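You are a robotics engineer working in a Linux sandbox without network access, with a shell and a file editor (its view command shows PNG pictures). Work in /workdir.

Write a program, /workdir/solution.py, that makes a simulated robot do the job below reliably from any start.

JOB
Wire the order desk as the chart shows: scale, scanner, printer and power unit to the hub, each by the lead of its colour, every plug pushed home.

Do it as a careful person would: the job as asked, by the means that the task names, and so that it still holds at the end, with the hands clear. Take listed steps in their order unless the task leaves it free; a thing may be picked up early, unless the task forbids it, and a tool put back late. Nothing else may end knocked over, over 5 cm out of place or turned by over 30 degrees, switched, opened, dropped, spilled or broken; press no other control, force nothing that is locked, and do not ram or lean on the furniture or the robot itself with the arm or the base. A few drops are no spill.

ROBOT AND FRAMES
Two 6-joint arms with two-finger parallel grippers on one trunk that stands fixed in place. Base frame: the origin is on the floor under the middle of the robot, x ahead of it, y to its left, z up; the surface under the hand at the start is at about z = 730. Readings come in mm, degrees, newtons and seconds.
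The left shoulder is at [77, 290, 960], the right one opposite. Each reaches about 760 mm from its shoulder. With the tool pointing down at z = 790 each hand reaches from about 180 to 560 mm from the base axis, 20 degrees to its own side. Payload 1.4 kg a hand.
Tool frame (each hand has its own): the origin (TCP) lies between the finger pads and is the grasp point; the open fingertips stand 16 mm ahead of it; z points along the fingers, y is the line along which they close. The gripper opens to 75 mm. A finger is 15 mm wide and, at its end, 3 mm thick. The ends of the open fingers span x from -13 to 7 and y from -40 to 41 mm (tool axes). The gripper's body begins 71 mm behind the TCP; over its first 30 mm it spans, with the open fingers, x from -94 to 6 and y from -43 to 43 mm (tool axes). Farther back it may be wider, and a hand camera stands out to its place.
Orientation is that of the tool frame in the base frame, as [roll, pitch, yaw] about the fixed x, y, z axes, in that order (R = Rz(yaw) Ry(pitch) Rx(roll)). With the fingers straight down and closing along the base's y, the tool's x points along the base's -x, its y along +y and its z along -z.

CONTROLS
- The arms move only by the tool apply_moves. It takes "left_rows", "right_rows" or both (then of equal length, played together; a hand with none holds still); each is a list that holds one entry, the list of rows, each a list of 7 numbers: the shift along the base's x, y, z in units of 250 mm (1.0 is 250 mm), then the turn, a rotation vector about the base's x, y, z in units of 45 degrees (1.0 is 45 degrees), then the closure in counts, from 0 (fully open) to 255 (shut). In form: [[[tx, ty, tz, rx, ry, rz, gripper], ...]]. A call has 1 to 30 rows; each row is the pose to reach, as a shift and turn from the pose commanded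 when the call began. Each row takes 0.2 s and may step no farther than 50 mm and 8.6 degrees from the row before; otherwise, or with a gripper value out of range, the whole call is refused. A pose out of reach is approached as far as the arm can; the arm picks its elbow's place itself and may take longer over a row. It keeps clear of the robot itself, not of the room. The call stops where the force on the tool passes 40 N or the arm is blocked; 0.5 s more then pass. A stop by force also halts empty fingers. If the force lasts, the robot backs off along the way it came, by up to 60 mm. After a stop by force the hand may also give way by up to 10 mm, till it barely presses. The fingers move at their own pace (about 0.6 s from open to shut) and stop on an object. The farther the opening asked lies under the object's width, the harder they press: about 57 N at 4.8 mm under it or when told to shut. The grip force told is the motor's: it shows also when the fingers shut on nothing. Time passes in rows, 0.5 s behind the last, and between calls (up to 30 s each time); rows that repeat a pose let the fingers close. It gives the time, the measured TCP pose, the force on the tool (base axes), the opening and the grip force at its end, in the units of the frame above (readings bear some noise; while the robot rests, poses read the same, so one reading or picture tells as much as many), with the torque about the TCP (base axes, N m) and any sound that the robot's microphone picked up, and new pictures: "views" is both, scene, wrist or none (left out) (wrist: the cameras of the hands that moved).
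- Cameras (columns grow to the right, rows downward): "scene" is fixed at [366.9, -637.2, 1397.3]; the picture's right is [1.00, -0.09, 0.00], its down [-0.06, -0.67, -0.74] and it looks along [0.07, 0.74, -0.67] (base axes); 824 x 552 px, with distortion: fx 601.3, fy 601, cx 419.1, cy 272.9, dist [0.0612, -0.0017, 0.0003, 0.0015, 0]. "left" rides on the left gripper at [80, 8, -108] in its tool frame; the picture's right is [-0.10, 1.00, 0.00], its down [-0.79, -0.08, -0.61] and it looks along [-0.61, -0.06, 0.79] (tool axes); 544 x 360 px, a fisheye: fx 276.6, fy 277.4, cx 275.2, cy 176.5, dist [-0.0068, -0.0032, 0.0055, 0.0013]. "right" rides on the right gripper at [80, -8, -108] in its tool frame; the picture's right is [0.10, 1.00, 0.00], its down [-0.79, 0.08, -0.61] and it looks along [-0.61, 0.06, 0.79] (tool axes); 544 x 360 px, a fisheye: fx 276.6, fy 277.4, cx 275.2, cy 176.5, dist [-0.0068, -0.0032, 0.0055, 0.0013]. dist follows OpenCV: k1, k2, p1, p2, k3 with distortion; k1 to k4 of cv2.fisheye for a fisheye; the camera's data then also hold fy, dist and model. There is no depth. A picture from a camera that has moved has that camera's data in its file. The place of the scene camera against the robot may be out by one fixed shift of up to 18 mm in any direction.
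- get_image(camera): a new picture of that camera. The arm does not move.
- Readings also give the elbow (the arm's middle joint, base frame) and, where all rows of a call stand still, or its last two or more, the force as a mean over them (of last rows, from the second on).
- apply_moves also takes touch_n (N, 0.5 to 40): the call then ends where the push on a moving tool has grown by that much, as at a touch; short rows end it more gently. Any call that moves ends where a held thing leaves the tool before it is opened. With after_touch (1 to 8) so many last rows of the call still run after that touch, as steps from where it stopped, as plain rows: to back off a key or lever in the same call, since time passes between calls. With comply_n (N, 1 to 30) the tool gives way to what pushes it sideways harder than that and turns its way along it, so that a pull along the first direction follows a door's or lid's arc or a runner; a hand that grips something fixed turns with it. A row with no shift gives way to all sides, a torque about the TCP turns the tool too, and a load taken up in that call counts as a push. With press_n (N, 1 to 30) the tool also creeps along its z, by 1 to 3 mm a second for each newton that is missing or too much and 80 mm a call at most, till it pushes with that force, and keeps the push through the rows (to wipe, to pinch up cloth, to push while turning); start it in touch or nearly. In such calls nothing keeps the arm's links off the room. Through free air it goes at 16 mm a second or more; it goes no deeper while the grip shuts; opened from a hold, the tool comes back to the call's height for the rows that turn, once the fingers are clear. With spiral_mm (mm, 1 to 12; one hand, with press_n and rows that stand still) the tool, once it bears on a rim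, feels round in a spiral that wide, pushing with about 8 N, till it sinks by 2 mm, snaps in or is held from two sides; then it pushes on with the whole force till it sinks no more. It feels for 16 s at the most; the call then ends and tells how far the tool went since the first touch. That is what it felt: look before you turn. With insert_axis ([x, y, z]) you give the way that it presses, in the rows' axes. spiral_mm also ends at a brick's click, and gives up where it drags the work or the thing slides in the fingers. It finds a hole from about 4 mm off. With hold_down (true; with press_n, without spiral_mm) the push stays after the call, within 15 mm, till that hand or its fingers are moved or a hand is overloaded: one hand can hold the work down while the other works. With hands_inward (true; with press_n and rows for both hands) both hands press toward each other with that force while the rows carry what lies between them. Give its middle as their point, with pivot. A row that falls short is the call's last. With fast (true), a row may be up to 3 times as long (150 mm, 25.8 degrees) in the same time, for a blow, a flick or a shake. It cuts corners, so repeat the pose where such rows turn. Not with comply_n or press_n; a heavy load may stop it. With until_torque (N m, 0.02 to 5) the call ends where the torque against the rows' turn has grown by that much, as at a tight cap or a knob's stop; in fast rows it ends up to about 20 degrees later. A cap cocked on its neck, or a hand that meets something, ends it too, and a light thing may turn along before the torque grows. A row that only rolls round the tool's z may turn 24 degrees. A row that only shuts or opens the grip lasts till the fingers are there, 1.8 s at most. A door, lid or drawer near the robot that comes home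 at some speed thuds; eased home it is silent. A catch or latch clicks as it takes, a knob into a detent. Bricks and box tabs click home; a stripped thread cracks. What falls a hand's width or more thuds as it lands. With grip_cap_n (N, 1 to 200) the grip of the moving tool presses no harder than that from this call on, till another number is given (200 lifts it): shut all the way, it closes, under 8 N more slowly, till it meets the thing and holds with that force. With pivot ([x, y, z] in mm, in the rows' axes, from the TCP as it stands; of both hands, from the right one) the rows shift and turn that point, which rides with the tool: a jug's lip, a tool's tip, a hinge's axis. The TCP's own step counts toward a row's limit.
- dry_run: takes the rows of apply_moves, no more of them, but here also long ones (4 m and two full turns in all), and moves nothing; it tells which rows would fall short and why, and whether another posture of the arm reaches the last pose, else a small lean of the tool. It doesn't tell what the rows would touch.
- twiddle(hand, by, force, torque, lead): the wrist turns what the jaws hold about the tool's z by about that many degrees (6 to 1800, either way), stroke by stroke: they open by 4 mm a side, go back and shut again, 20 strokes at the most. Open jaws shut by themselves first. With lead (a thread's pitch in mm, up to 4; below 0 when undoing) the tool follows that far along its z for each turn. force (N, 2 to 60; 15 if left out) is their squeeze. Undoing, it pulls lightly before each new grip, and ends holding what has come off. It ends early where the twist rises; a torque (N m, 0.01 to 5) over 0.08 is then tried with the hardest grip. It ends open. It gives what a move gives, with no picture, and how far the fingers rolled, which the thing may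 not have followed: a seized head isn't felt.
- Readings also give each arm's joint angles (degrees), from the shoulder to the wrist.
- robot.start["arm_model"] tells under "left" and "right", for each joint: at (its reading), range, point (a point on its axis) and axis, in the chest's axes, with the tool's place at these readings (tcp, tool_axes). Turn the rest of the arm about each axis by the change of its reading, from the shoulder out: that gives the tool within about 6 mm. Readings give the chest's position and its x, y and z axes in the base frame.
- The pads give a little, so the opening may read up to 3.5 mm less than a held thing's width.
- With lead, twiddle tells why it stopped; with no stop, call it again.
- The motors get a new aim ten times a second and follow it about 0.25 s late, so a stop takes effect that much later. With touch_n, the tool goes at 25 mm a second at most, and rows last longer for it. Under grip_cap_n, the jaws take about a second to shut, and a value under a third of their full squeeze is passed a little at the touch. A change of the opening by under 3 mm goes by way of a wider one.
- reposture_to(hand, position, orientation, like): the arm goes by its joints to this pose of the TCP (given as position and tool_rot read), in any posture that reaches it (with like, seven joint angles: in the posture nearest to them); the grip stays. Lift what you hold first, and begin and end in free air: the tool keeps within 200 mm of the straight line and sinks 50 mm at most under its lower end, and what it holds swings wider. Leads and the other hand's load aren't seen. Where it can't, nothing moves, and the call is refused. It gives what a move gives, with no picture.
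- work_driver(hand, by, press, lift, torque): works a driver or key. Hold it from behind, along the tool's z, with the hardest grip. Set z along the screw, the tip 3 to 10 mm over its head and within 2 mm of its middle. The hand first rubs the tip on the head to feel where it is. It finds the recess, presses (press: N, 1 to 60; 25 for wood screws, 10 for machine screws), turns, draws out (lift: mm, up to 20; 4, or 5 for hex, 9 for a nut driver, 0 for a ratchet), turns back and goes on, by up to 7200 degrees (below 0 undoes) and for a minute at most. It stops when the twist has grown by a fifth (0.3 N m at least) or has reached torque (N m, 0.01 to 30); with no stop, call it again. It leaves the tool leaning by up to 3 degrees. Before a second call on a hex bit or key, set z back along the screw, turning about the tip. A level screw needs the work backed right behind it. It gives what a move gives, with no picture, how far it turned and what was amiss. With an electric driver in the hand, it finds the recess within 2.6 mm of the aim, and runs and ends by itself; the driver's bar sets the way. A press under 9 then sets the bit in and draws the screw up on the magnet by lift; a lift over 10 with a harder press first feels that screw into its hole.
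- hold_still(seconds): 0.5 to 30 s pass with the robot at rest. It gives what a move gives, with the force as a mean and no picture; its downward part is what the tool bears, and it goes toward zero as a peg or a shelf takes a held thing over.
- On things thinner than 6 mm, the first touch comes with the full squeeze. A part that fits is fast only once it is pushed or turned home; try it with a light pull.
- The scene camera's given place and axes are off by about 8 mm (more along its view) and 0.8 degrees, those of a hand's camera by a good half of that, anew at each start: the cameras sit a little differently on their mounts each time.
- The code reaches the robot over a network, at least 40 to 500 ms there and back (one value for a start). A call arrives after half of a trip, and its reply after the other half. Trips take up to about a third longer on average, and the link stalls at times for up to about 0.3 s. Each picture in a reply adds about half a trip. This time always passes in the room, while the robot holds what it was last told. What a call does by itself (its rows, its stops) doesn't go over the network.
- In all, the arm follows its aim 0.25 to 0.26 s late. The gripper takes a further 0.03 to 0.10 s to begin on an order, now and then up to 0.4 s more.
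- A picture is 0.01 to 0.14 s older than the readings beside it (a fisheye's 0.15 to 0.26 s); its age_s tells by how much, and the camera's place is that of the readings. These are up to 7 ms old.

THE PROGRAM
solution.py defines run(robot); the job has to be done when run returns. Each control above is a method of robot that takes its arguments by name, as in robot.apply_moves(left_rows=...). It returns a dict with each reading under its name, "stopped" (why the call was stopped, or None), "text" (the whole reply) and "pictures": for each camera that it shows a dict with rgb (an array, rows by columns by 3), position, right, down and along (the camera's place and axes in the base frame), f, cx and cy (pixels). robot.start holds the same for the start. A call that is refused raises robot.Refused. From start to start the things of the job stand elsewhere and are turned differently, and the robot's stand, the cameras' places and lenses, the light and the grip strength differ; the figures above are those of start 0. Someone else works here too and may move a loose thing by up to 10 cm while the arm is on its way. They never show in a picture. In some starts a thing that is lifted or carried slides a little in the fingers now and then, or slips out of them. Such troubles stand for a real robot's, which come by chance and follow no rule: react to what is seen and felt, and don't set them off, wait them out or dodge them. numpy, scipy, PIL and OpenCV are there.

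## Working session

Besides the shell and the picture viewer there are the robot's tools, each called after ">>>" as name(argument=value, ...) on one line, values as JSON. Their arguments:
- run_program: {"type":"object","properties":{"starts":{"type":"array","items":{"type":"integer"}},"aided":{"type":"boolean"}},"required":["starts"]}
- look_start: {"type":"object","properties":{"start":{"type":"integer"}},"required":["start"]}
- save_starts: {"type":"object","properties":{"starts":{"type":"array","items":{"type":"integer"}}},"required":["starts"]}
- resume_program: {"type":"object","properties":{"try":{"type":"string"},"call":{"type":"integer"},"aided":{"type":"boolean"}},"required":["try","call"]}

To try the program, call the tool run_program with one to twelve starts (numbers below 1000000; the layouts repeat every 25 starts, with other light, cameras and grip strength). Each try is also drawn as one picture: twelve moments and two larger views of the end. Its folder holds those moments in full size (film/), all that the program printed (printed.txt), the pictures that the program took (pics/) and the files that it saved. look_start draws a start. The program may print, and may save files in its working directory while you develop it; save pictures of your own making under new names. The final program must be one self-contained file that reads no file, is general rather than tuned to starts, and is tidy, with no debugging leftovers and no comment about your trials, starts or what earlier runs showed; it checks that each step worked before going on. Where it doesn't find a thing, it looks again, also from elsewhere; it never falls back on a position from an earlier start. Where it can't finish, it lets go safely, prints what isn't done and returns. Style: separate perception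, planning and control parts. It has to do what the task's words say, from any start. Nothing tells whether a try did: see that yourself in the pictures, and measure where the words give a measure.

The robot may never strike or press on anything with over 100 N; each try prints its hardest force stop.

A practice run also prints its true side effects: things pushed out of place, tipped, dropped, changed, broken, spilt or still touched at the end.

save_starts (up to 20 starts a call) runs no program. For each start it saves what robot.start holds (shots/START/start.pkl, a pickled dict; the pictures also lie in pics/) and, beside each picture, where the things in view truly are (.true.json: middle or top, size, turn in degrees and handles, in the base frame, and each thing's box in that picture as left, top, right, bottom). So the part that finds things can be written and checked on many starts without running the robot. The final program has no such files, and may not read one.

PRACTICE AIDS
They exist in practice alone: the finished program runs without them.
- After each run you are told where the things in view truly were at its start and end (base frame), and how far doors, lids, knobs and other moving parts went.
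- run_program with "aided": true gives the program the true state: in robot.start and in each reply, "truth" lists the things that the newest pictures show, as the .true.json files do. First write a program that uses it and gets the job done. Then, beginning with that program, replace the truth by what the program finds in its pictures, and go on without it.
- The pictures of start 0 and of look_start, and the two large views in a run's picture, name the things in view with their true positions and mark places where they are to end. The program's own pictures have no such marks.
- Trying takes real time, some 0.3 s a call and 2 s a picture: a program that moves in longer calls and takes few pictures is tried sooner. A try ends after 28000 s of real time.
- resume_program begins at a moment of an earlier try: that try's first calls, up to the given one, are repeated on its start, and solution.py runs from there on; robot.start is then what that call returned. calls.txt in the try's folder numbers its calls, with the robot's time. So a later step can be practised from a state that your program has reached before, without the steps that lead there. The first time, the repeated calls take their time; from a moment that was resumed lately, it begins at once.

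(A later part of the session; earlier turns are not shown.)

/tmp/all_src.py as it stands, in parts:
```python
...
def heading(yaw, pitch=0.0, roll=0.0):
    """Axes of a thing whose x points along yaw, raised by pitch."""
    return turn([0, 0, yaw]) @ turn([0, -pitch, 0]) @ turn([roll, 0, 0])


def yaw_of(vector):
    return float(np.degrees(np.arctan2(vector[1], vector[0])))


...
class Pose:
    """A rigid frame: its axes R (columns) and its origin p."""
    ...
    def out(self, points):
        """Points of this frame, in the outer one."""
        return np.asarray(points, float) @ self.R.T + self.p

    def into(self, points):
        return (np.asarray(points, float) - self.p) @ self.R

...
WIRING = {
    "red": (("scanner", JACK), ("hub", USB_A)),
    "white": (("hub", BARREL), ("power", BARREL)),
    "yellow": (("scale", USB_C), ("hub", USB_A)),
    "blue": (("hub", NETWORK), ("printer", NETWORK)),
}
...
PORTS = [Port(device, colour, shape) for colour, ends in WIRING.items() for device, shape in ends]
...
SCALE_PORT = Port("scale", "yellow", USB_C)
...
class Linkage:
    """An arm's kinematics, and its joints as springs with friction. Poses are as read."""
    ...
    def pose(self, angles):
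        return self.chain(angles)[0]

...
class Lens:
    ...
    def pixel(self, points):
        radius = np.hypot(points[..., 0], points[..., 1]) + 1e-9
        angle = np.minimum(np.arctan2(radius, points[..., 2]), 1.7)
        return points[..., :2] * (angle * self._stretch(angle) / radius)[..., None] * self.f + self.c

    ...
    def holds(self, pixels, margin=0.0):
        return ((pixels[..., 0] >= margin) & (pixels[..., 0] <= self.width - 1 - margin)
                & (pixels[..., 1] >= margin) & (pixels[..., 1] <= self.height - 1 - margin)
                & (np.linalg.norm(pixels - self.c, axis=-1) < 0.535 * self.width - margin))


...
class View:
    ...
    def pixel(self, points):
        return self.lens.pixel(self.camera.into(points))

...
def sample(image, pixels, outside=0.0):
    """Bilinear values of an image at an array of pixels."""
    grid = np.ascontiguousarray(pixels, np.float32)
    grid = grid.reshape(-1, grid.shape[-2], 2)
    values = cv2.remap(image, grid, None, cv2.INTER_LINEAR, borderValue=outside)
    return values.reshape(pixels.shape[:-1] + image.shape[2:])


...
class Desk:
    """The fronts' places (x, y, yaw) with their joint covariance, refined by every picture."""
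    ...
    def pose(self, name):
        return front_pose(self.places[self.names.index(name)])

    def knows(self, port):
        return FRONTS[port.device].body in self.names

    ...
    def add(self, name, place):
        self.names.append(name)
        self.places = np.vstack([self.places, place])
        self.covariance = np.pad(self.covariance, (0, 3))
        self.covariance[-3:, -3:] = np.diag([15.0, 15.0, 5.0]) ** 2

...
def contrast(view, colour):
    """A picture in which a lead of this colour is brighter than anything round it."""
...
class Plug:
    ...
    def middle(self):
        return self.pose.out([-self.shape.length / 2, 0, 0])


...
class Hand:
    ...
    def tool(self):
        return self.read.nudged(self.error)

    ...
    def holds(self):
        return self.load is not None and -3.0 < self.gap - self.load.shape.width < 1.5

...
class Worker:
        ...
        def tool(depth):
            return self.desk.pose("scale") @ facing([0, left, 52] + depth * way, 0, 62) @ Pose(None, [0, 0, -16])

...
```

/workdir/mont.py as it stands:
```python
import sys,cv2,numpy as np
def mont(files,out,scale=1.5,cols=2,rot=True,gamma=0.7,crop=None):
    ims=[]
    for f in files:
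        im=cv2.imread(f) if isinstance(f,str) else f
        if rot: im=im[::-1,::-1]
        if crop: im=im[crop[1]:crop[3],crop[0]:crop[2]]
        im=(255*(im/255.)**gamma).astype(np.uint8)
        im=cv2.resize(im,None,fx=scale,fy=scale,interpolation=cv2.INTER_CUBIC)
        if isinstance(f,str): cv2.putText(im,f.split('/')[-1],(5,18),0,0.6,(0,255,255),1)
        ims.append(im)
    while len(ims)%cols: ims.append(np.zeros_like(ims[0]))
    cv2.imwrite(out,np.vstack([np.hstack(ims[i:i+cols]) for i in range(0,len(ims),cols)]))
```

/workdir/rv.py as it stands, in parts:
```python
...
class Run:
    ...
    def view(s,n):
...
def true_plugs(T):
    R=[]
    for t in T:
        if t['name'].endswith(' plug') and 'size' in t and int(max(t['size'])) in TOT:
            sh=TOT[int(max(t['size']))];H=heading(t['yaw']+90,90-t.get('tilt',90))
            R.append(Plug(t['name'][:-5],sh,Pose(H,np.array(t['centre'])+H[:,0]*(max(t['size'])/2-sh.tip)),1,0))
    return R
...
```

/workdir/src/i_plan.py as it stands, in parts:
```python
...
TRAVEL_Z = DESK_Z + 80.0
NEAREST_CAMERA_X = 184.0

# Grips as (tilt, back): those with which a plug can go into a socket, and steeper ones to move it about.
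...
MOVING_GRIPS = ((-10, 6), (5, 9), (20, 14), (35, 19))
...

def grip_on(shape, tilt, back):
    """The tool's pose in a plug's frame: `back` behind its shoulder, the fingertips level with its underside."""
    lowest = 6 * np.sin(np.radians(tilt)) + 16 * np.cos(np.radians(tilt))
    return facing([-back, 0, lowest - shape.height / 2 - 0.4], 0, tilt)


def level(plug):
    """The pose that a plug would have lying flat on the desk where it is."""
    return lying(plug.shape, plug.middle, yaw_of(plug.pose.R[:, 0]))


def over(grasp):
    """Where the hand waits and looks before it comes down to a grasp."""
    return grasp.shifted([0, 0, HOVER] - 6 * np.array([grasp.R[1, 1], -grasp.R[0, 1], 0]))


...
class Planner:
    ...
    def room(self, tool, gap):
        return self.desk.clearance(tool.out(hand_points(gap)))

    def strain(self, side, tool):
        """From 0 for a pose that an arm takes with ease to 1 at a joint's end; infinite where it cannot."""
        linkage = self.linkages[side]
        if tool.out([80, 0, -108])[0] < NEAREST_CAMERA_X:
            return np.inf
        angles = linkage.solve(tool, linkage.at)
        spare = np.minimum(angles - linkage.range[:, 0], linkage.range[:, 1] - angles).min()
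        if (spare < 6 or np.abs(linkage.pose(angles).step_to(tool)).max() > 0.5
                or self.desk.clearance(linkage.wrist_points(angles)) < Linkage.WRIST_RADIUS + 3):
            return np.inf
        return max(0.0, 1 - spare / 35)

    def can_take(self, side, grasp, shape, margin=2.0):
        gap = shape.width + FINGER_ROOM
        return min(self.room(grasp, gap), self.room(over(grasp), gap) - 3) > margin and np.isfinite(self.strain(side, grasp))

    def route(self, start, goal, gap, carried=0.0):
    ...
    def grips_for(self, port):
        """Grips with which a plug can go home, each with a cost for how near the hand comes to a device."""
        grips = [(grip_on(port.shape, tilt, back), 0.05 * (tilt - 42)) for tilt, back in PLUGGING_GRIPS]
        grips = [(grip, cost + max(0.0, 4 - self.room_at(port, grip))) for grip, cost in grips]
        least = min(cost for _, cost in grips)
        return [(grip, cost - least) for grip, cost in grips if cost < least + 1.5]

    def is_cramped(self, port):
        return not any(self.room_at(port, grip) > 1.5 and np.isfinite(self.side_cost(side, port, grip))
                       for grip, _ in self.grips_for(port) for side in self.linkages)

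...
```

View /workdir/v/a.png

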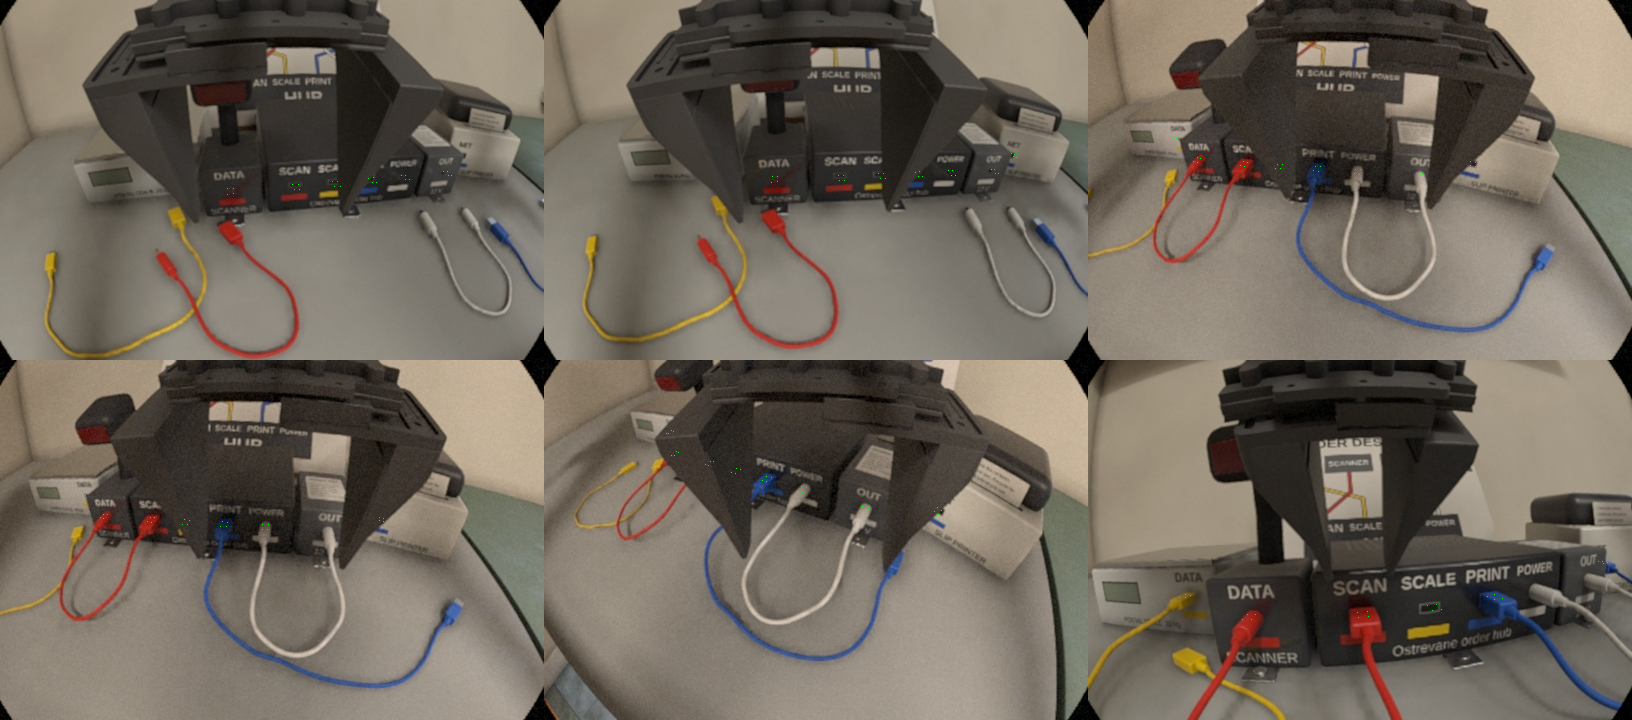

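```bash
cd /workdir && awk '/^STEP #87 /,/^SETBACK/' runs/017_start3/log.txt | cut -c1-170 | grep -v "look #" | head -75; awk '/^STEP #152 /,/^SETBACK/' runs/017_start3/log.txt | cut -c1-170
```

```text
STEP #87 t=148 real=248 plug w/hub right tilt 42 cost 2.8 [487.  12. 736.] yaw -1 
    #88 t=152 l 5 [309.0, 365.5, 869.9] F [1.5, -0.1, 0.7] gap 74.9 
    #89 t=155 r 8 [469.5, -4.8, 780.2] F [-0.2, 0.4, 0.0] gap 24.1 
  sight [('barrel', 0.9, array([ 1.2 ,  0.28, -0.09]))]
    #91 t=157 r 2 [472.9, -0.7, 774.9] F [-0.5, 0.7, 1.0] gap 24.1 
  sight [('barrel', 0.78, array([ 2.94, -0.02, -0.07]))]
    #93 t=158 r 2 [482.2, 0.9, 754.8] F [-2.5, -2.4, 1.4] gap 24.1 
    #94 t=160 r 2 [481.2, 1.7, 744.5] F [-0.8, -1.8, 0.3] gap 24.1 
  closer (0.76, array([ 1.15, -3.02,  0.  ]))
    #96 t=162 r 5 [482.5, 0.7, 742.6] F [-5.9, -2.6, 8.0] gap 24.1 
  down [-2.82 -6.8   0.63] pitch -3.6
    #97 t=163 r 1 [484.7, -0.8, 743.0] F [-0.2, 0.3, 1.9] gap 10.4 
  taken gap 10.4 share 0.81 vs plan [ 0.8 -0.3 -1.5] [-0.   1.3 -0.3] vs guess [-0.1 -0.3  0.1] [-0.   0.5 -0.3]
    #99 t=165 r 3 [481.6, -2.4, 758.8] F [1.7, 1.3, -1.2] gap 10.4 
    #100 t=167 r 5 [458.3, 16.2, 790.3] F [0.0, -1.2, 0.2] gap 10.4 
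  load gap 10.4 tight 0.83 [-0.1  0.1  0.1] [ 0.  -1.8 -0.1] moved 0.8 loose 0.83 [-2.7 -0.   0.5] [ 0.  -1.2  0.1]
    #102 t=169 r 5 [490.9, 15.4, 770.2] F [-2.0, -0.8, 0.3] gap 10.4 
  load gap 10.4 tight 0.81 [-0.   0.1 -0.1] [-0.  -1.   0.2] moved 0.6 loose 0.79 [-2.5 -0.1  0.3] [-0.  -0.5  0.3]
  before [-13.84 -11.65  -7.73] room 10.0
    #104 t=172 r 8 [502.8, 19.5, 774.9] F [-0.6, 0.0, -0.9] gap 10.4 
  touch [0. 0.] [-1.81 -7.57 -2.62] promise 0.00
    #105 t=174 r 8 [502.2, 18.8, 777.5] F [-1.0, -1.5, -0.3] gap 10.4 
  touch [0. 0.] [-2.42 -8.34 -0.07] promise 0.00
    #106 t=177 r 8 [503.2, 19.6, 777.7] F [-1.1, -1.0, 1.1] gap 10.4 
  touch [0. 0.] [-1.41 -7.54  0.19] promise 0.00
    #107 t=179 r 8 [503.3, 19.6, 777.8] F [-2.3, -1.5, -0.1] gap 10.4 
  touch [0. 0.] [-1.31 -7.53  0.29] promise 0.00
    #108 t=181 r 8 [501.3, 18.8, 775.2] F [0.0, 0.5, 1.1] gap 10.4 
  touch [0. 0.] [-3.34 -8.34 -2.43] promise 0.00
    #109 t=183 r 3 [490.1, 13.2, 769.1] F [1.6, 0.2, -0.8] gap 10.4 
  load gap 10.4 tight 0.85 [-0.   0.1 -0.1] [-0.  -0.8  0.5] moved 0.5 loose 0.77 [-1.7  0.6 -4. ] [0.  8.2 1.7]
  before [-13.43 -16.1   -9.12] room 10.1
    #111 t=186 r 8 [502.1, 24.8, 776.2] F [0.4, -0.4, 1.0] gap 10.4 
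  touch [0. 0.] [-1.34 -4.76 -1.66] promise 0.00
    #112 t=188 r 8 [503.0, 21.2, 777.8] F [-3.8, -2.7, 1.1] gap 10.4 
  touch [0. 0.] [-0.47 -8.25 -0.18] promise 0.00
    #113 t=189 r 4 [507.2, 13.0, 777.0] F [-3.1, 1.5, -0.1] gap 10.4 
   try [  2.78 -16.31   0.07]
    #114 t=191 r 6 [510.2, 12.9, 778.4] F [-15.7, -2.9, 0.5] gap 10.4 
   home [  3.32 -16.99   1.09] False
    #115 t=194 r 9 [511.1, 12.8, 778.6] F [-14.3, -0.1, 1.5] gap 10.4 
   rock [  3.89 -17.13   1.44] False
    #116 t=196 r 9 [511.3, 12.4, 778.2] F [-18.3, -0.2, 2.4] gap 10.4 
   rock [  3.66 -17.56   0.93] False
    #117 t=198 r 5 [503.8, 17.5, 775.1] F [-0.7, 0.4, 1.0] gap 10.4 
   relaxed [  0.36 -11.79  -2.82]
    #118 t=200 r 6 [489.9, 8.6, 772.5] F [1.7, 0.4, 0.5] gap 10.4 
    #119 t=202 r 8 [504.5, 22.4, 777.2] F [0.9, 0.1, 0.6] gap 10.4 
  touch [0. 0.] [ 1.04 -7.16 -0.72] promise 0.00
    #120 t=205 r 8 [503.7, 21.3, 776.4] F [-0.3, -1.5, 0.9] gap 10.4 
  touch [0. 0.] [ 0.19 -8.26 -1.69] promise 0.00
    #121 t=207 r 8 [504.1, 21.7, 776.3] F [-2.8, -2.4, 0.7] gap 10.4 
  touch [0. 0.] [ 0.65 -7.79 -1.62] promise 0.00
    #122 t=208 r 3 [490.1, 15.9, 771.0] F [1.6, 1.0, -0.6] gap 10.4 
  load gap 10.4 tight 0.83 [-0.   0.2 -0.1] [ 0.  -0.4  0.6] moved 0.4 loose 0.83 [-1.8  0.   0.2] [-0.  -0.2  0.6]
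  before [-13.27 -13.59  -7.43] room 10.2
    #124 t=211 r 8 [503.5, 24.1, 775.5] F [-3.1, -1.5, 0.9] gap 10.4 
  touch [0. 0.] [ 0.21 -5.62 -2.63] promise 0.00
    #125 t=213 r 8 [504.2, 21.7, 777.0] F [-1.4, -1.0, -0.3] gap 10.4 
  touch [0. 0.] [ 0.91 -8.09 -1.13] promise 0.00
    #126 t=216 r 8 [504.2, 22.2, 777.7] F [-1.1, -1.2, -0.2] gap 10.4 
  touch [0. 0.] [ 0.89 -7.59 -0.49] promise 0.00
    #127 t=218 r 8 [503.5, 21.8, 777.5] F [-1.2, -1.3, -0.1] gap 10.4 
  touch [0. 0.] [ 0.19 -7.99 -0.69] promise 0.00
    #128 t=220 r 8 [502.6, 21.0, 776.0] F [-0.7, 0.8, 0.0] gap 10.4 
  touch [0. 0.] [-0.68 -8.67 -2.13] promise 0.00
    #129 t=222 r 7 [474.0, 16.4, 771.4] F [1.4, 1.4, -1.1] gap 10.4 
SETBACK the plug does not go in
STEP #152 t=262 real=463 plug b/pri right tilt 42 cost 3.5 [ 450. -274.  736.] yaw 0 
    #153 t=266 r 8 [427.8, -290.7, 779.8] F [-0.2, 0.5, 0.0] gap 26.3 
   look #154 r {'hub': 4, 'power': 6, 'printer': 12} [-1.68 -2.34 -0.77 -0.56 -0.25  3.38]
  sight [('network', 0.91, array([-2.79,  0.76, -0.13]))]
    #155 t=268 r 2 [430.3, -282.7, 774.9] F [-1.2, 0.0, -0.6] gap 26.3 
   look #156 r {'hub': 2, 'power': 5, 'printer': 10} [-1.78 -2.2  -0.86 -0.53 -1.02  4.07]
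  sight [('network', 0.91, array([ 1.32,  0.17, -0.01]))]
    #157 t=270 r 2 [436.3, -282.7, 754.3] F [-0.8, -0.4, 1.3] gap 26.3 
    #158 t=271 r 2 [444.3, -282.7, 752.8] F [-1.1, 0.1, 3.5] gap 26.3 
   look #159 r {'hub': 3, 'power': 6, 'printer': 12} [-1.73 -1.95 -0.47  0.25 -0.4   5.64]
  closer (0.98, array([7.67, 0.04, 0.  ]))
    #160 t=273 r 6 [464.8, -280.6, 751.9] F [-0.8, 0.0, 3.9] gap 26.3 
  down [18.14 -9.44 11.64] pitch -0.7
    #161 t=275 r 4 [435.4, -282.8, 770.8] F [-0.8, 0.1, -1.1] gap 26.3 
SETBACK the fingers do not get down to the plug
```

```bash
cd /workdir && cat banks.py | head -50; python banks.py 2>&1 | tail -27
```

```text
from lib import *
import glob
def start_views(s):
    st=pickle.load(open(f'shots/{s}/start.pkl','rb'));V=[]
    for side in('left','right'):
        p=st['pictures'][side];lens=Lens(p);t=read_tool(st,side);v=View(lens,p,t,75.);nom=t.inv@v.read
        m=fit_mount([v],nom);m=nom if m is None else m
        v.camera=t@m;v.hidden=hidden_by_hand(lens,m,75.);v.side=side;V.append(v)
    return V
def things(s):
    T={}
    for f in glob.glob(f'shots/{s}/pics/*.true.json'):
        for t in json.load(open(f))['things']: T[(t['name'],tuple(t['centre']))]=t
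    return list(T.values())
if __name__=='__main__':
  for s in range(25):
    D=Desk()
    for v in start_views(s)*2: D.locate(v,(2.5,3.));D.discover(v,(2.5,3.))
    line=f'{s} {D.names} '
    if 'bank' in D.names:
        B=D.pose('bank');line+=str(D.places[D.names.index('bank')].round(0))
        for t in things(s):
            if t['name']=='postal scale':
                S=Pose(heading(t['yaw']+90),t['centre']);line+=' scale socket %s yaw %d'%(B.into(S.out([-95,-62,0]))[:2].round(0),t['yaw']+90)
            if t['name']=='slip printer':
                S=Pose(heading(t['yaw']+90),t['centre']);line+=' printer socket %s yaw %d'%(B.into(S.out([-75,67,0]))[:2].round(0),t['yaw']+90)
    print(line)
Traceback (most recent call last):
  File "/workdir/banks.py", line 18, in <module>
    for v in start_views(s)*2: D.locate(v,(2.5,3.));D.discover(v,(2.5,3.))
             ~~~~~~~~~~~^^^
  File "/workdir/banks.py", line 7, in start_views
    m=fit_mount([v],nom);m=nom if m is None else m
  File "/tmp/all_src.py", line 587, in fit_mount
    mount, lens = nominal, view.lens
                           ^^^^^^^^^
AttributeError: 'list' object has no attribute 'lens'
```

```bash
cd /workdir && sed -i 's/fit_mount(\[v\],nom)/fit_mount(v,nom)/' banks.py && python banks.py 2>&1 | tail -27; grep -h " map " runs/01[1-7]_start*/log.txt -m1 -H | sed -E 's/runs\///; s/\/log.txt: map//' | cut -c1-110
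```

```text
0 ['bank'] [535.  51.   0.] printer socket [  33. -204.] yaw -7
1 ['bank'] [440. -47.   2.] printer socket [  36. -203.] yaw 6 scale socket [ 45. 216.] yaw -1
2 ['bank'] [481. -98.   1.] printer socket [ -14. -193.] yaw -1 scale socket [ 21. 224.] yaw 1
3 ['bank'] [535.  99.  -1.] scale socket [ 46. 211.] yaw 3
4 [] 
5 [] 
6 ['bank'] [487. -99.   1.] printer socket [  13. -197.] yaw -8 scale socket [-21. 213.] yaw 0
7 ['bank'] [484. -53.  -0.] printer socket [  12. -189.] yaw -2 scale socket [ -2. 225.] yaw 12
8 ['bank'] [484.  51.  -0.] printer socket [  26. -198.] yaw 2 scale socket [-10. 223.] yaw 2
9 [] 
10 [] 
11 [] 
12 [] 
13 ['bank'] [484. -54.  -1.] printer socket [  42. -191.] yaw -4 scale socket [  9. 209.] yaw 20
14 ['bank'] [486. -53.  -0.] printer socket [   6. -199.] yaw -9 scale socket [-26. 216.] yaw -1
15 [] 
16 ['bank'] [485.  -3.  -2.] printer socket [  -2. -188.] yaw -5 scale socket [-30. 226.] yaw 6
17 ['bank'] [483.  47.  -1.] scale socket [ 35. 223.] yaw 1 printer socket [   5. -181.] yaw -3
18 ['bank'] [532. -55.   1.] scale socket [  4. 225.] yaw 4 printer socket [  22. -200.] yaw -18
19 ['bank'] [483. -55.  -1.] printer socket [  26. -198.] yaw -7 scale socket [-22. 230.] yaw 3
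20 ['bank'] [ 535. -103.   -3.] scale socket [ -6. 219.] yaw 9
21 ['bank'] [533.  49.  -1.] printer socket [  16. -191.] yaw 4 scale socket [ 21. 214.] yaw 5
22 [] 
23 ['bank'] [485.  50.   0.] scale socket [-11. 220.] yaw 5 printer socket [  39. -190.] yaw -19
24 [] 
013_start0 ['bank', 'scale', 'printer'] [[536.9, 51.6, 0.8], [587.4, 262.6, 14.9], [555.5, -171.1, -5.9]]
013_start1 ['bank', 'scale', 'printer'] [[436.3, -50.0, 0.0], [486.2, 168.5, -0.9], [470.6, -271.4, 6.3]]
013_start14 ['bank', 'scale'] [[485.6, -54.0, -0.7], [468.8, 157.1, -1.8]]
013_start19 ['bank', 'scale', 'printer'] [[486.2, -56.4, -1.3], [476.4, 168.3, 1.3], [485.0, -281.3, -8.0]]
016_start0 ['bank', 'scale', 'printer'] [[537.1, 51.5, 0.8], [587.7, 262.5, 14.8], [555.7, -171.3, -6.1]]
016_start14 ['bank', 'scale', 'printer'] [[485.4, -53.3, -0.6], [468.3, 157.8, -2.0], [469.3, -275.9, -8.7]]
016_start4 ['bank', 'scale', 'printer'] [[537.8, 96.9, -0.7], [580.3, 304.4, 28.7], [582.6, -121.3, -15.8]]
016_start7 ['bank', 'scale', 'printer'] [[486.5, -51.2, 0.0], [490.3, 170.9, 12.1], [480.8, -265.1, -1.7]]
017_start0 ['bank', 'scale', 'printer'] [[537.2, 51.6, 0.7], [587.8, 262.8, 14.8], [555.9, -171.2, -5.9]]
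017_start10 ['bank', 'printer', 'scale'] [[534.4, -100.1, -0.2], [522.9, -322.4, -1.5], [558.3, 119.5, 8.7]]
017_start14 ['bank', 'scale', 'printer'] [[486.0, -52.8, -0.6], [468.9, 158.3, -1.9], [470.0, -275.3, -9.2]]
017_start3 ['bank', 'scale', 'printer'] [[536.6, 97.9, -0.2], [590.1, 307.1, 2.4], [580.1, -122.3, -15.4]]
017_start4 ['bank', 'scale', 'printer'] [[537.2, 98.1, -0.5], [578.8, 305.6, 28.6], [582.5, -119.9, -15.3]]
017_start7 ['bank', 'scale', 'printer'] [[486.6, -50.9, -0.0], [490.4, 171.3, 12.2], [480.9, -264.7, -1.7]]
```

```bash
cd /workdir && python - <<'E'
p='src/i_plan.py';s=open(p).read()
s=s.replace("NEAREST_CAMERA_X = 184.0\n","")
s=s.replace('''        if tool.out([80, 0, -108])[0] < NEAREST_CAMERA_X:
            return np.inf
''','''        if meets_stand(tool):
            return np.inf
''')
s=s.replace('''def grip_on(shape''','''def meets_stand(tool):
    """Whether the hand's camera would come too near the front edge of the robot's own stand."""
    x, _, z = tool.out([80, 0, -108])
    return x < (198 if z < 878 else 150)


def grip_on(shape''')
s=s.replace('''        return min(self.room(grasp, gap), self.room(over(grasp), gap) - 3) > margin and np.isfinite(self.strain(side, grasp))
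''','''        return (min(self.room(grasp, gap), self.room(over(grasp), gap) - 3) > margin
                and np.isfinite(self.strain(side, grasp) + self.strain(side, over(grasp))))
''')
open(p,'w').write(s)
E
cat > off.py <<'E'
"""offline layouts from truth"""
exec(open('/workdir/rv.py').read())
def things(s):
    T={}
    for f in glob.glob(f'/workdir/shots/{s}/pics/*.true.json'):
        for t in json.load(open(f))['things']: T[(t['name'],tuple(t['centre']))]=t
    return list(T.values())
def layout(s):
    T=things(s);D=Desk();P={}
    for t in T:
        if t['name']=='postal scale': P['scale']=np.r_[Pose(heading(t['yaw']+90),t['centre']).out([-95,-62,0])[:2],t['yaw']+90]
        if t['name']=='slip printer': P['printer']=np.r_[Pose(heading(t['yaw']+90),t['centre']).out([-75,67,0])[:2],t['yaw']+90]
    if s==0: P['scale']=np.array([587.,261,15])
    ys=[P[k][1]-o for k,o in(('scale',218),('printer',-222)) if k in P];xs=[P[k][0]-10 for k in P]
    known={0:(537,50),1:(437,-50),2:(487,-100),3:(537,100),4:(537,100),6:(487,-100),7:(487,-50),8:(487,50),10:(537,-100),13:(487,-50),14:(487,-50),16:(487,0),17:(487,50),18:(537,-50),19:(487,-50),20:(537,-100),21:(537,50),23:(487,50)}
    b=known.get(s,(37+50*round((np.mean(xs)-37)/50),50*round(np.mean(ys)/50)))
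    D.add('bank',[*b,0])
    P.setdefault('printer',np.array([b[0]+20,b[1]-222,-5.]));P.setdefault('scale',np.array([b[0]+10,b[1]+220,5.]))
    for k,v in P.items(): D.add(k,v)
    plugs={};TP=true_plugs(T)
    for c in WIRING:
        ps=sorted([p for p in TP if p.colour==c],key=lambda p:-p.middle[1])
        for port in [q for q in PORTS if q.colour==c]:
            m=[p for p in ps if p.shape is port.shape]
            if m: plugs[port]=m[0];ps.remove(m[0])
    return D,plugs
st=pickle.load(open('/workdir/shots/0/start.pkl','rb'));LK={s:Linkage(st,s) for s in('left','right')}
def nm(q): return '%s/%s'%(q.colour[0],q.device[:3])
def note_options(s): pass
E
cat > /tmp/q.py <<'E'
exec(open('/workdir/off.py').read())
for s in range(25):
    D,plugs=layout(s);P=Planner(D,LK);line='%2d %s n=%d '%(s,D.places[0][:2],len(plugs))
    if P.is_cramped(SCALE_PORT): line+='CRAMPED '
    for port,plug in plugs.items():
        ok=[any(P.can_take(sd,level(plug)@g,plug.shape) for sd in LK) for g in [g for g,_ in P.grips_for(port)]]
        if not any(ok):
            mv=[(t,any(P.can_take(sd,level(plug)@grip_on(plug.shape,t,b),plug.shape) for sd in LK)) for t,b in MOVING_GRIPS]
            g=level(plug)@grip_on(plug.shape,42,23)
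            line+='\n      %s at %s yaw %.0f room %.0f/%.0f stand %s moves %s'%(nm(port),plug.middle[:2].round(),yaw_of(plug.pose.R[:,0]),P.room(g,28),P.room(over(g),28),meets_stand(over(g)),[t for t,o in mv if o])
    print(line)
E
python /tmp/q.py
```

```text
 0 [537.  50.] n=8 CRAMPED 
 1 [437. -50.] n=8 
      y/sca at [344. 317.] yaw -1 room 117/139 stand True moves [-10, 5, 20, 35]
      y/hub at [341. 141.] yaw -1 room 72/74 stand True moves [20, 35]
 2 [ 487. -100.] n=8 
      b/hub at [ 339. -259.] yaw 7 room 103/122 stand True moves [-10, 5, 20, 35]
 3 [537. 100.] n=8 CRAMPED 
      y/hub at [534. 312.] yaw 26 room 7/0 stand False moves []
 4 [537. 100.] n=8 CRAMPED 
 5 [587. 100.] n=8 
 6 [ 487. -100.] n=8 
      b/pri at [ 331. -415.] yaw -18 room 121/140 stand True moves [-10, 5, 20, 35]
 7 [487. -50.] n=8 
      y/sca at [290. 189.] yaw 13 room 161/172 stand True moves [-10, 5]
      y/hub at [330.  18.] yaw 13 room 129/141 stand True moves [-10, 5, 20]
 8 [487.  50.] n=8 
      b/hub at [ 319. -130.] yaw 29 room 137/159 stand True moves [-10, 5, 20]
 9 [537. -50.] n=8 
10 [ 537. -100.] n=8 
11 [487.   0.] n=8 CRAMPED 
      b/hub at [ 331. -131.] yaw 6 room 132/153 stand True moves [-10, 5, 20]
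12 [537.  50.] n=8 
13 [487. -50.] n=8 CRAMPED 
      y/hub at [314.  85.] yaw -10 room 141/144 stand True moves [-10, 5]
14 [487. -50.] n=8 
15 [537.   0.] n=8 
16 [487.   0.] n=8 
      r/sca at [348.  89.] yaw 9 room 114/118 stand False moves [-10, 5, 20, 35]
      b/hub at [ 333. -159.] yaw 7 room 115/134 stand True moves [-10, 5, 20]
17 [487.  50.] n=8 
      b/hub at [331.  -7.] yaw -5 room 132/155 stand True moves [-10, 5, 20]
      b/pri at [ 316. -182.] yaw -5 room 140/159 stand True moves [-10, 5]
18 [537. -50.] n=8 
19 [487. -50.] n=8 
20 [ 537. -100.] n=8 
21 [537.  50.] n=8 CRAMPED 
22 [487. -50.] n=8 
      y/sca at [341. 295.] yaw 7 room 119/141 stand True moves [-10, 5, 20, 35]
23 [487.  50.] n=8 
24 [537. 100.] n=8 
```

```bash
cd /workdir && cat > /tmp/q.py <<'E'
exec(open('/workdir/off.py').read())
def measure(view, desk, port):
    socket = desk.socket(port)
    eye = socket.into(view.camera.p)
    if not view.located or np.linalg.norm(eye) > 340 or abs(eye[1]) > -0.9 * eye[0]: return None
    reach = min(14.0, 11.0 * -eye[0] / eye[2])
    body = [(x, y, port.shape.height / 2 - 1) for x in np.linspace(-reach, -3, 5) for y in (-2.5, 0, 2.5)]
    flanks = [(0, y, z) for y in (-14, 14) for z in (2, 5)]
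    pixels = view.pixel(socket.out(body + flanks))
    if not view.lens.holds(pixels, 3).all() or sample(ndimage.binary_dilation(view.hidden, iterations=3) * 1.0, pixels[None]).any(): return None
    values = sample(contrast(view, port.colour), pixels[None])[0]
    return np.median(values[:15]) - np.median(values[15:])
R={}
for d in sorted(glob.glob('/workdir/runs/017_*'))+['/workdir/runs/013_start1','/workdir/runs/013_start19']:
    r=Run(d.split('/')[-1])
    for l in r.looks[:330]:
        if l['gap']<45 or not l['located']: continue
        v=r.view(l['n'])
        TP=[p for p in true_plugs(l['truth']) if p.middle[2]>765]
        for port in PORTS:
            if v.desk.knows(port):
                m=measure(v,v.desk,port)
                t=port in v.desk.seated or any(np.linalg.norm(p.pose.p-v.desk.socket(port).p)<12 for p in TP)
                if m is not None: R.setdefault((nm(port),t),[]).append((round(float(m),2),d[-7:],l['n']))
for k in sorted(R):
    x=sorted(R[k]);print(k,len(x),'median',x[len(x)//2][0],x[:4] if k[1] else x[-4:])
E
python /tmp/q.py; for s in 14:47 10:197 10:208 10:219; do awk "/^STEP #${s#*:} /,/^SETBACK/" runs/017_start${s%:*}/log.txt | cut -c1-170 | grep -v "look #"; done
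```

```text
('b/hub', False) 60 median -0.02 [(0.0, 'start19', 41), (0.01, '_start3', 195), (0.01, '_start7', 73), (0.06, '_start1', 11)]
('b/hub', True) 55 median 0.58 [(0.38, '_start3', 310), (0.38, '_start3', 358), (0.4, '_start3', 253), (0.4, '_start3', 283)]
('b/pri', False) 42 median 0.06 [(0.12, 'start10', 197), (0.12, 'start10', 208), (0.12, 'start10', 219), (0.12, 'start10', 239)]
('b/pri', True) 16 median 1.02 [(0.72, 'start10', 266), (0.72, 'start10', 286), (0.73, 'start19', 510), (0.74, '_start0', 280)]
('r/hub', False) 64 median 0.01 [(0.08, '_start3', 928), (0.09, '_start3', 769), (0.09, 'start14', 190), (0.13, 'start14', 220)]
('r/hub', True) 72 median 0.88 [(0.52, '_start3', 558), (0.53, '_start3', 290), (0.53, '_start3', 390), (0.53, '_start3', 892)]
('r/sca', False) 58 median 0.0 [(0.05, '_start3', 33), (0.06, '_start3', 6), (0.06, '_start3', 73), (0.08, '_start3', 138)]
('r/sca', True) 56 median 0.71 [(0.52, 'start10', 133), (0.58, '_start3', 764), (0.6, '_start3', 553), (0.6, '_start3', 731)]
('w/hub', False) 40 median 0.08 [(0.13, 'start14', 11), (0.14, '_start0', 109), (0.15, '_start0', 50), (0.18, '_start0', 15)]
('w/hub', True) 76 median 0.96 [(0.34, '_start3', 383), (0.39, '_start3', 310), (0.39, '_start3', 702), (0.39, '_start3', 839)]
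('w/pow', False) 2 median -0.0 [(-0.07, '_start1', 4), (-0.0, '_start4', 16)]
('w/pow', True) 26 median 0.82 [(0.43, '_start3', 702), (0.44, '_start3', 839), (0.47, '_start3', 658), (0.53, '_start3', 485)]
('y/hub', False) 33 median 0.01 [(0.01, '_start3', 892), (0.01, '_start3', 928), (0.01, '_start3', 1008), (0.02, '_start3', 293)]
('y/hub', True) 2 median 1.03 [(0.82, 'start14', 227), (1.03, 'start14', 230)]
('y/sca', False) 8 median 0.01 [(0.01, 'start19', 69), (0.01, 'start19', 113), (0.02, 'start19', 9), (0.02, 'start19', 77)]
('y/sca', True) 4 median 1.37 [(1.26, 'start14', 224), (1.33, 'start19', 506), (1.37, 'start19', 177), (1.38, 'start19', 280)]
STEP #47 t=79 real=146 plug r/hub left tilt 46 cost 2.5 [387.   6. 735.] yaw -5 
    #48 t=83 l 8 [362.3, 6.0, 784.1] F [-0.5, 0.1, 1.4] gap 28.0 
  sight [('USB-A', 0.9, array([1.24, 0.03, 0.01]))]
    #50 t=85 l 2 [372.9, -1.1, 768.6] F [-1.3, 2.2, 1.5] gap 28.0 
    #51 t=86 l 2 [373.6, 2.4, 758.3] F [-0.4, 0.4, 0.9] gap 28.0 
  closer (1.0, array([-1.38,  0.15,  0.  ]))
    #53 t=88 l 4 [373.3, 2.8, 752.0] F [-1.5, 0.5, 4.1] gap 27.6 
  down [-0.28 -0.63  1.39] pitch -0.0
    #54 t=90 l 1 [374.3, 1.2, 752.8] F [-0.9, 0.1, 0.7] gap 16.0 
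  taken gap 16.0 share 0.88 vs plan [-2.4 -0.3 -4.7] [-0.1  7.5 -0.7] vs guess [-1.4 -0.3 -2.5] [-0.1  7.2 -0.7]
    #56 t=91 l 3 [374.2, 4.0, 770.0] F [-1.1, 0.8, 0.1] gap 15.6 
SETBACK the plug sits badly in the fingers
STEP #197 t=316 real=570 plug w/pow right tilt 42 cost 0.3 [ 493. -202.  736.] yaw 15 
    #198 t=319 r 7 [494.6, -206.6, 791.9] F [-0.1, 0.5, 0.4] gap 24.4 
  sight [('barrel', 0.91, array([0.03, 0.26, 0.  ]))]
    #200 t=321 r 2 [498.8, -201.0, 773.8] F [-1.0, -1.1, 1.0] gap 24.4 
    #201 t=322 r 2 [498.0, -201.9, 764.7] F [0.5, 0.6, 0.5] gap 24.4 
  closer (1.0, array([-0.61, -0.13,  0.  ]))
    #203 t=324 r 4 [497.7, -201.0, 757.7] F [-0.3, -0.1, 0.5] gap 24.4 
  down [11.03 -1.75  6.31] pitch 0.4
    #204 t=326 r 4 [491.5, -202.2, 797.0] F [1.4, -1.1, -0.4] gap 24.4 
SETBACK the fingers do not get down to the plug
STEP #208 t=332 real=592 plug b/pri right tilt 42 cost 0.6 [ 467. -400.  736.] yaw -45 
    #209 t=335 r 10 [470.7, -391.1, 793.7] F [-0.1, 0.0, 0.5] gap 26.6 
  sight [('network', 0.89, array([ 0.09, -1.06,  0.11]))]
    #211 t=337 r 2 [476.5, -395.6, 773.4] F [-2.5, 0.7, 1.3] gap 26.6 
    #212 t=338 r 2 [474.6, -395.3, 762.8] F [0.5, 0.3, 0.3] gap 26.6 
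  closer (0.91, array([-0.27,  0.08,  0.  ]))
    #214 t=340 r 4 [476.6, -397.8, 761.6] F [-2.0, 1.2, 3.6] gap 26.6 
  down [ 8.06  9.36 12.27] pitch -0.5
    #215 t=342 r 4 [469.7, -391.8, 793.7] F [0.9, -0.3, -1.3] gap 26.6 
SETBACK the fingers do not get down to the plug
STEP #219 t=348 real=615 plug w/pow right tilt 42 cost 2.8 [ 493. -202.  736.] yaw 15 
    #220 t=351 r 7 [494.2, -208.1, 792.9] F [1.5, -0.2, -0.4] gap 23.8 
  sight [('barrel', 0.9, array([ 0.5 ,  0.37, -0.06]))]
    #222 t=353 r 2 [500.2, -200.7, 776.0] F [-1.8, -0.4, 1.5] gap 23.8 
    #223 t=354 r 2 [497.6, -202.0, 765.0] F [-0.7, -0.2, 1.5] gap 23.8 
  closer (1.0, array([-0.55, -0.07,  0.  ]))
    #225 t=357 r 5 [496.3, -201.7, 756.9] F [-0.3, 0.0, 0.3] gap 23.8 
    #226 t=358 r 3 [493.8, -202.7, 755.1] F [0.8, 0.2, 0.6] gap 23.8 
  down [ 6.48 -2.07  3.89] pitch 0.5
    #227 t=359 r 1 [493.5, -202.8, 755.1] F [-0.1, -0.2, 0.7] gap 10.6 
  taken gap 10.6 share 0.87 vs plan [-7.3  0.  -4.4] [ 0.   3.2 -0.9] vs guess [-0.4  0.  -0.1] [ 0.   0.5 -0.9]
    #229 t=361 r 3 [495.3, -201.8, 775.0] F [0.5, 0.2, -1.4] gap 10.6 
SETBACK the plug sits badly in the fingers
```

```bash
cd /workdir && ls && wc -l src/* shim.py build.py && cat build.py && cat shim.py
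```

```text
A.pkl
A_keep.pkl
T.pkl
T0.pkl
__pycache__
ba0.py
ba1.pkl
ba1.py
ba2.py
banks.py
boot.py
build.py
build_t.py
build_t2.py
build_t3.py
cal_plug.py
cal_plug2.py
clean_t.py
dev.py
dg.sh
exp.py
fr.py
fr2.py
fr3.py
fr4.py
geo.py
grip.py
head.py
head2.py
headviews.pkl
inh.py
kin.py
lay.py
lib.py
meas_t.py
mont.py
off.py
pics
probe.py
runs
rv.py
sets.pkl
shim.py
shots
sol_013.py
solution.py
src
src_013
start0
t1.py
t_find.py
top.py
v
    92 src/a_head.py
    70 src/b_print.py
   134 src/b_things.py
    50 src/b_zarm.py
    82 src/c_view.py
   118 src/d_fronts.py
    61 src/e_hand.py
   184 src/f_desk.py
    86 src/g_plugs.py
   189 src/h_find.py
   334 src/i_plan.py
   139 src/k_hand.py
   510 src/l_job.py
    83 shim.py
    16 build.py
  2148 total
import glob,sys,re
src=''.join(open(f).read() for f in sorted(glob.glob('/workdir/src/*.py')))
if sys.argv[1]=='dev':
    shim=open('/workdir/shim.py').read()
    if len(sys.argv)>2:
        import pickle,os
        d=os.path.dirname(sys.argv[2]);c=pickle.load(open(sys.argv[2],'rb'))
        f=d+'/start.pkl' if os.path.exists(d+'/start.pkl') else 'shots/%s/start.pkl'%d.split('start')[-1]
        c['start']=pickle.load(open(f,'rb'))
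        for p in c['start']['pictures'].values(): p.pop('rgb',None)
        shim=shim.replace('RESUME = None','RESUME = pickle.loads(%r)'%pickle.dumps(c))
    src+=shim
else:
    src=''.join(l for l in src.splitlines(True) if not re.match(r'\s*(note\w*\(|checkpoint\(|robot = Spy|job = resumed)',l))
compile(src,'solution.py','exec')
open('/workdir/solution.py','w').write(src);print(len(src.splitlines()),'lines')


# ---- dev shim
import pickle, os, time
np.set_printoptions(precision=2, suppress=True, linewidth=220)
_F = None
_S = dict(n=0, t=0, truth=[], looks=[], t0=time.time())
RESUME = None
def note(*a):
    global _F
    if _F is None: _F = open('log.txt', 'w')
    print(*a, file=_F, flush=True)
class Spy:
    def __init__(s, r):
        s.r = r; s.start = r.start; s.Refused = r.Refused
        if RESUME:
            for p in RESUME['start']['pictures'].values(): p['rgb'] = np.zeros((360, 544, 3), np.uint8)
            s.start = {**RESUME['start'], **r.start, 'pictures': RESUME['start']['pictures']}
        pickle.dump({**s.start, 'pictures': {k: {a: b for a, b in p.items() if a != 'rgb'} for k, p in s.start['pictures'].items()}}, open('start.pkl', 'wb'))
    def __getattr__(s, k):
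        def f(**kw):
            o = getattr(s.r, k)(**kw); _S['n'] += 1
            if 'time_s' in o: _S['t'] = o['time_s']
            if o.get('truth'): _S['truth'] = o['truth']
            if k == 'apply_moves':
                h = 'left' if 'left_rows' in kw else 'right'
                ex = [l for l in o['text'].split('\n') if not l.startswith(('left_', 'right_', 'chest', 'time', 'stops so'))]
                note('    #%d t=%.0f' % (_S['n'], o['time_s']), h[0], len(kw[h + '_rows'][0]), o[h + '_position'], 'F', o[h + '_contact_force'], 'gap', o[h + '_finger_gap'], ex or '')
            elif k == 'dry_run' and 'short' in o['text']: note('    #%d' % _S['n'], o['text'][:200])
            return o
        return f
def ang(P): return 'yaw %.1f pitch %.1f roll %.1f' % (yaw_of(P.R[:, 0]), pitch_of(P.R[:, 0]), pitch_of(P.R[:, 1]))
def _p(P): return (P.R, P.p)
def note_look(hand, view, desk):
    note('   look #%d' % _S['n'], hand.side[0], view.located and view.good, hand.error)
    _S['looks'].append(dict(n=_S['n'], side=hand.side, camera=_p(view.camera), mount=_p(hand.mount), read=_p(hand.read), gap=hand.gap, located=view.located,
        names=list(desk.names), places=desk.places.copy(), cov=desk.covariance.copy(), seated=[PORTS.index(p) for p in desk.seated], truth=_S['truth'],
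        load=hand.load and (hand.load.colour, hand.load.shape.name, _p(hand.load.pose))))
    pickle.dump(_S['looks'], open('looks.pkl', 'wb'))
def _d(Q): return '%s %s' % (Q.p.round(1), turn_vector(Q.R).round(1))
def _nm(q): return '%s/%s' % (q.colour[0], q.device[:3])
def _tilt(g): return 90 + pitch_of(g.R[:, 2]) if g.R[0, 2] > 0 else -90 - pitch_of(g.R[:, 2])
def note_taken(hand, grip, squared, share):
    note('  taken gap %.1f share %.2f' % (hand.gap, share), 'vs plan', _d(grip @ hand.taken), 'vs guess', _d(squared.inv @ hand.taken))
def note_load(hand, taken, pose, share, slid, slid_share, moved):
    note('  load gap %.1f' % hand.gap, 'tight %.2f' % share, _d(taken.inv @ pose), 'moved %.1f' % moved, 'loose %.2f' % slid_share, _d(taken.inv @ slid))
def note_options(steps):
    best = {}
    for s in sorted(steps, key=lambda s: s.cost): best.setdefault((s.kind, s.port), s)
    note(' options', ' '.join('%s:%s:%s%.0f=%.1f' % (s.kind[0], _nm(s.port), s.side[0], _tilt(s.grip), s.cost) for s in list(best.values())[:10]))
def note_step(job, step):
    note('STEP #%d t=%.0f real=%.0f' % (_S['n'], _S['t'], time.time() - _S['t0']), step.kind, _nm(step.port), step.side, 'tilt %.0f' % _tilt(step.grip), 'cost %.1f' % step.cost,
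         step.plug.middle.round(0), 'yaw %.0f' % yaw_of(step.plug.pose.R[:, 0]), 'SPOT %s' % step.spot.p.round(0) if step.spot is not None else '')
def note_plugs(job):
    plugs = job.plugs
    note('PLUGS', ' '.join('%s(%d,%d|%d|%.2f)' % (_nm(q), *p.middle[:2], yaw_of(p.pose.R[:, 0]), p.score) for q, p in plugs.items()), 'missing', [_nm(q) for q in job.open_ports if q not in plugs])
    note(' map', job.desk.names, job.desk.places.round(1).tolist())
def note_contrary(job, port, seen):
    if job.contrary[port]: note('CONTRARY #%d' % _S['n'], _nm(port), seen)
def _seat(desk, view, port):
    P = find_seated(view, desk, port)
    return '%s %s' % (_nm(port), P and '%s %.2f' % (desk.socket(port).into(P.pose.p).round(1), P.score))
def note_seat(worker, hand, port): note('SEAT', _seat(worker.desk, hand.look(worker.desk), port))
def note_all_seats(job):
    for s in job.sightings.values(): note('SEATS', ' | '.join(_seat(job.desk, s.view, p) for p in PORTS if job.desk.knows(p) and filled(s.view, job.desk, p) is not None))
    note('END t=%.0f real=%.0f' % (_S['t'], time.time() - _S['t0']), dict(job.worker.sounds), [_nm(p) for p in job.open_ports])
def _state(o):
    return {k: (('Pose', v.R, v.p) if isinstance(v, Pose) else v) for k, v in vars(o).items() if k not in ('robot', 'lens', 'linkage', 'load', 'sounds')}
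def checkpoint(job):
    d = job.desk
    pickle.dump(dict(hands={s: _state(h) for s, h in job.worker.hands.items()}, desk=(d.names, d.places, d.covariance, [PORTS.index(p) for p in d.seated]), n=_S['n'],
        sounds=dict(job.worker.sounds), shoves=job.shoves), open('ck_%d.pkl' % _S['n'], 'wb'))
    note('CHECKPOINT', _S['n'])
    if _S['t'] > 1000: note('END cut'); raise SystemExit
def resumed(job, robot):
    if RESUME:
        c = RESUME; _S['n'] = c['n']
        for s, h in job.worker.hands.items():
            for k, v in c['hands'][s].items(): setattr(h, k, Pose(v[1], v[2]) if isinstance(v, tuple) and v[0] == 'Pose' else v)
        d = job.desk; d.names, d.places, d.covariance = c['desk'][:3]; d.seated.update(PORTS[i] for i in c['desk'][3])
        job.worker.sounds.update(c['sounds']); job.shoves = c['shoves']
        job.find_bank = lambda: True
    return job
```

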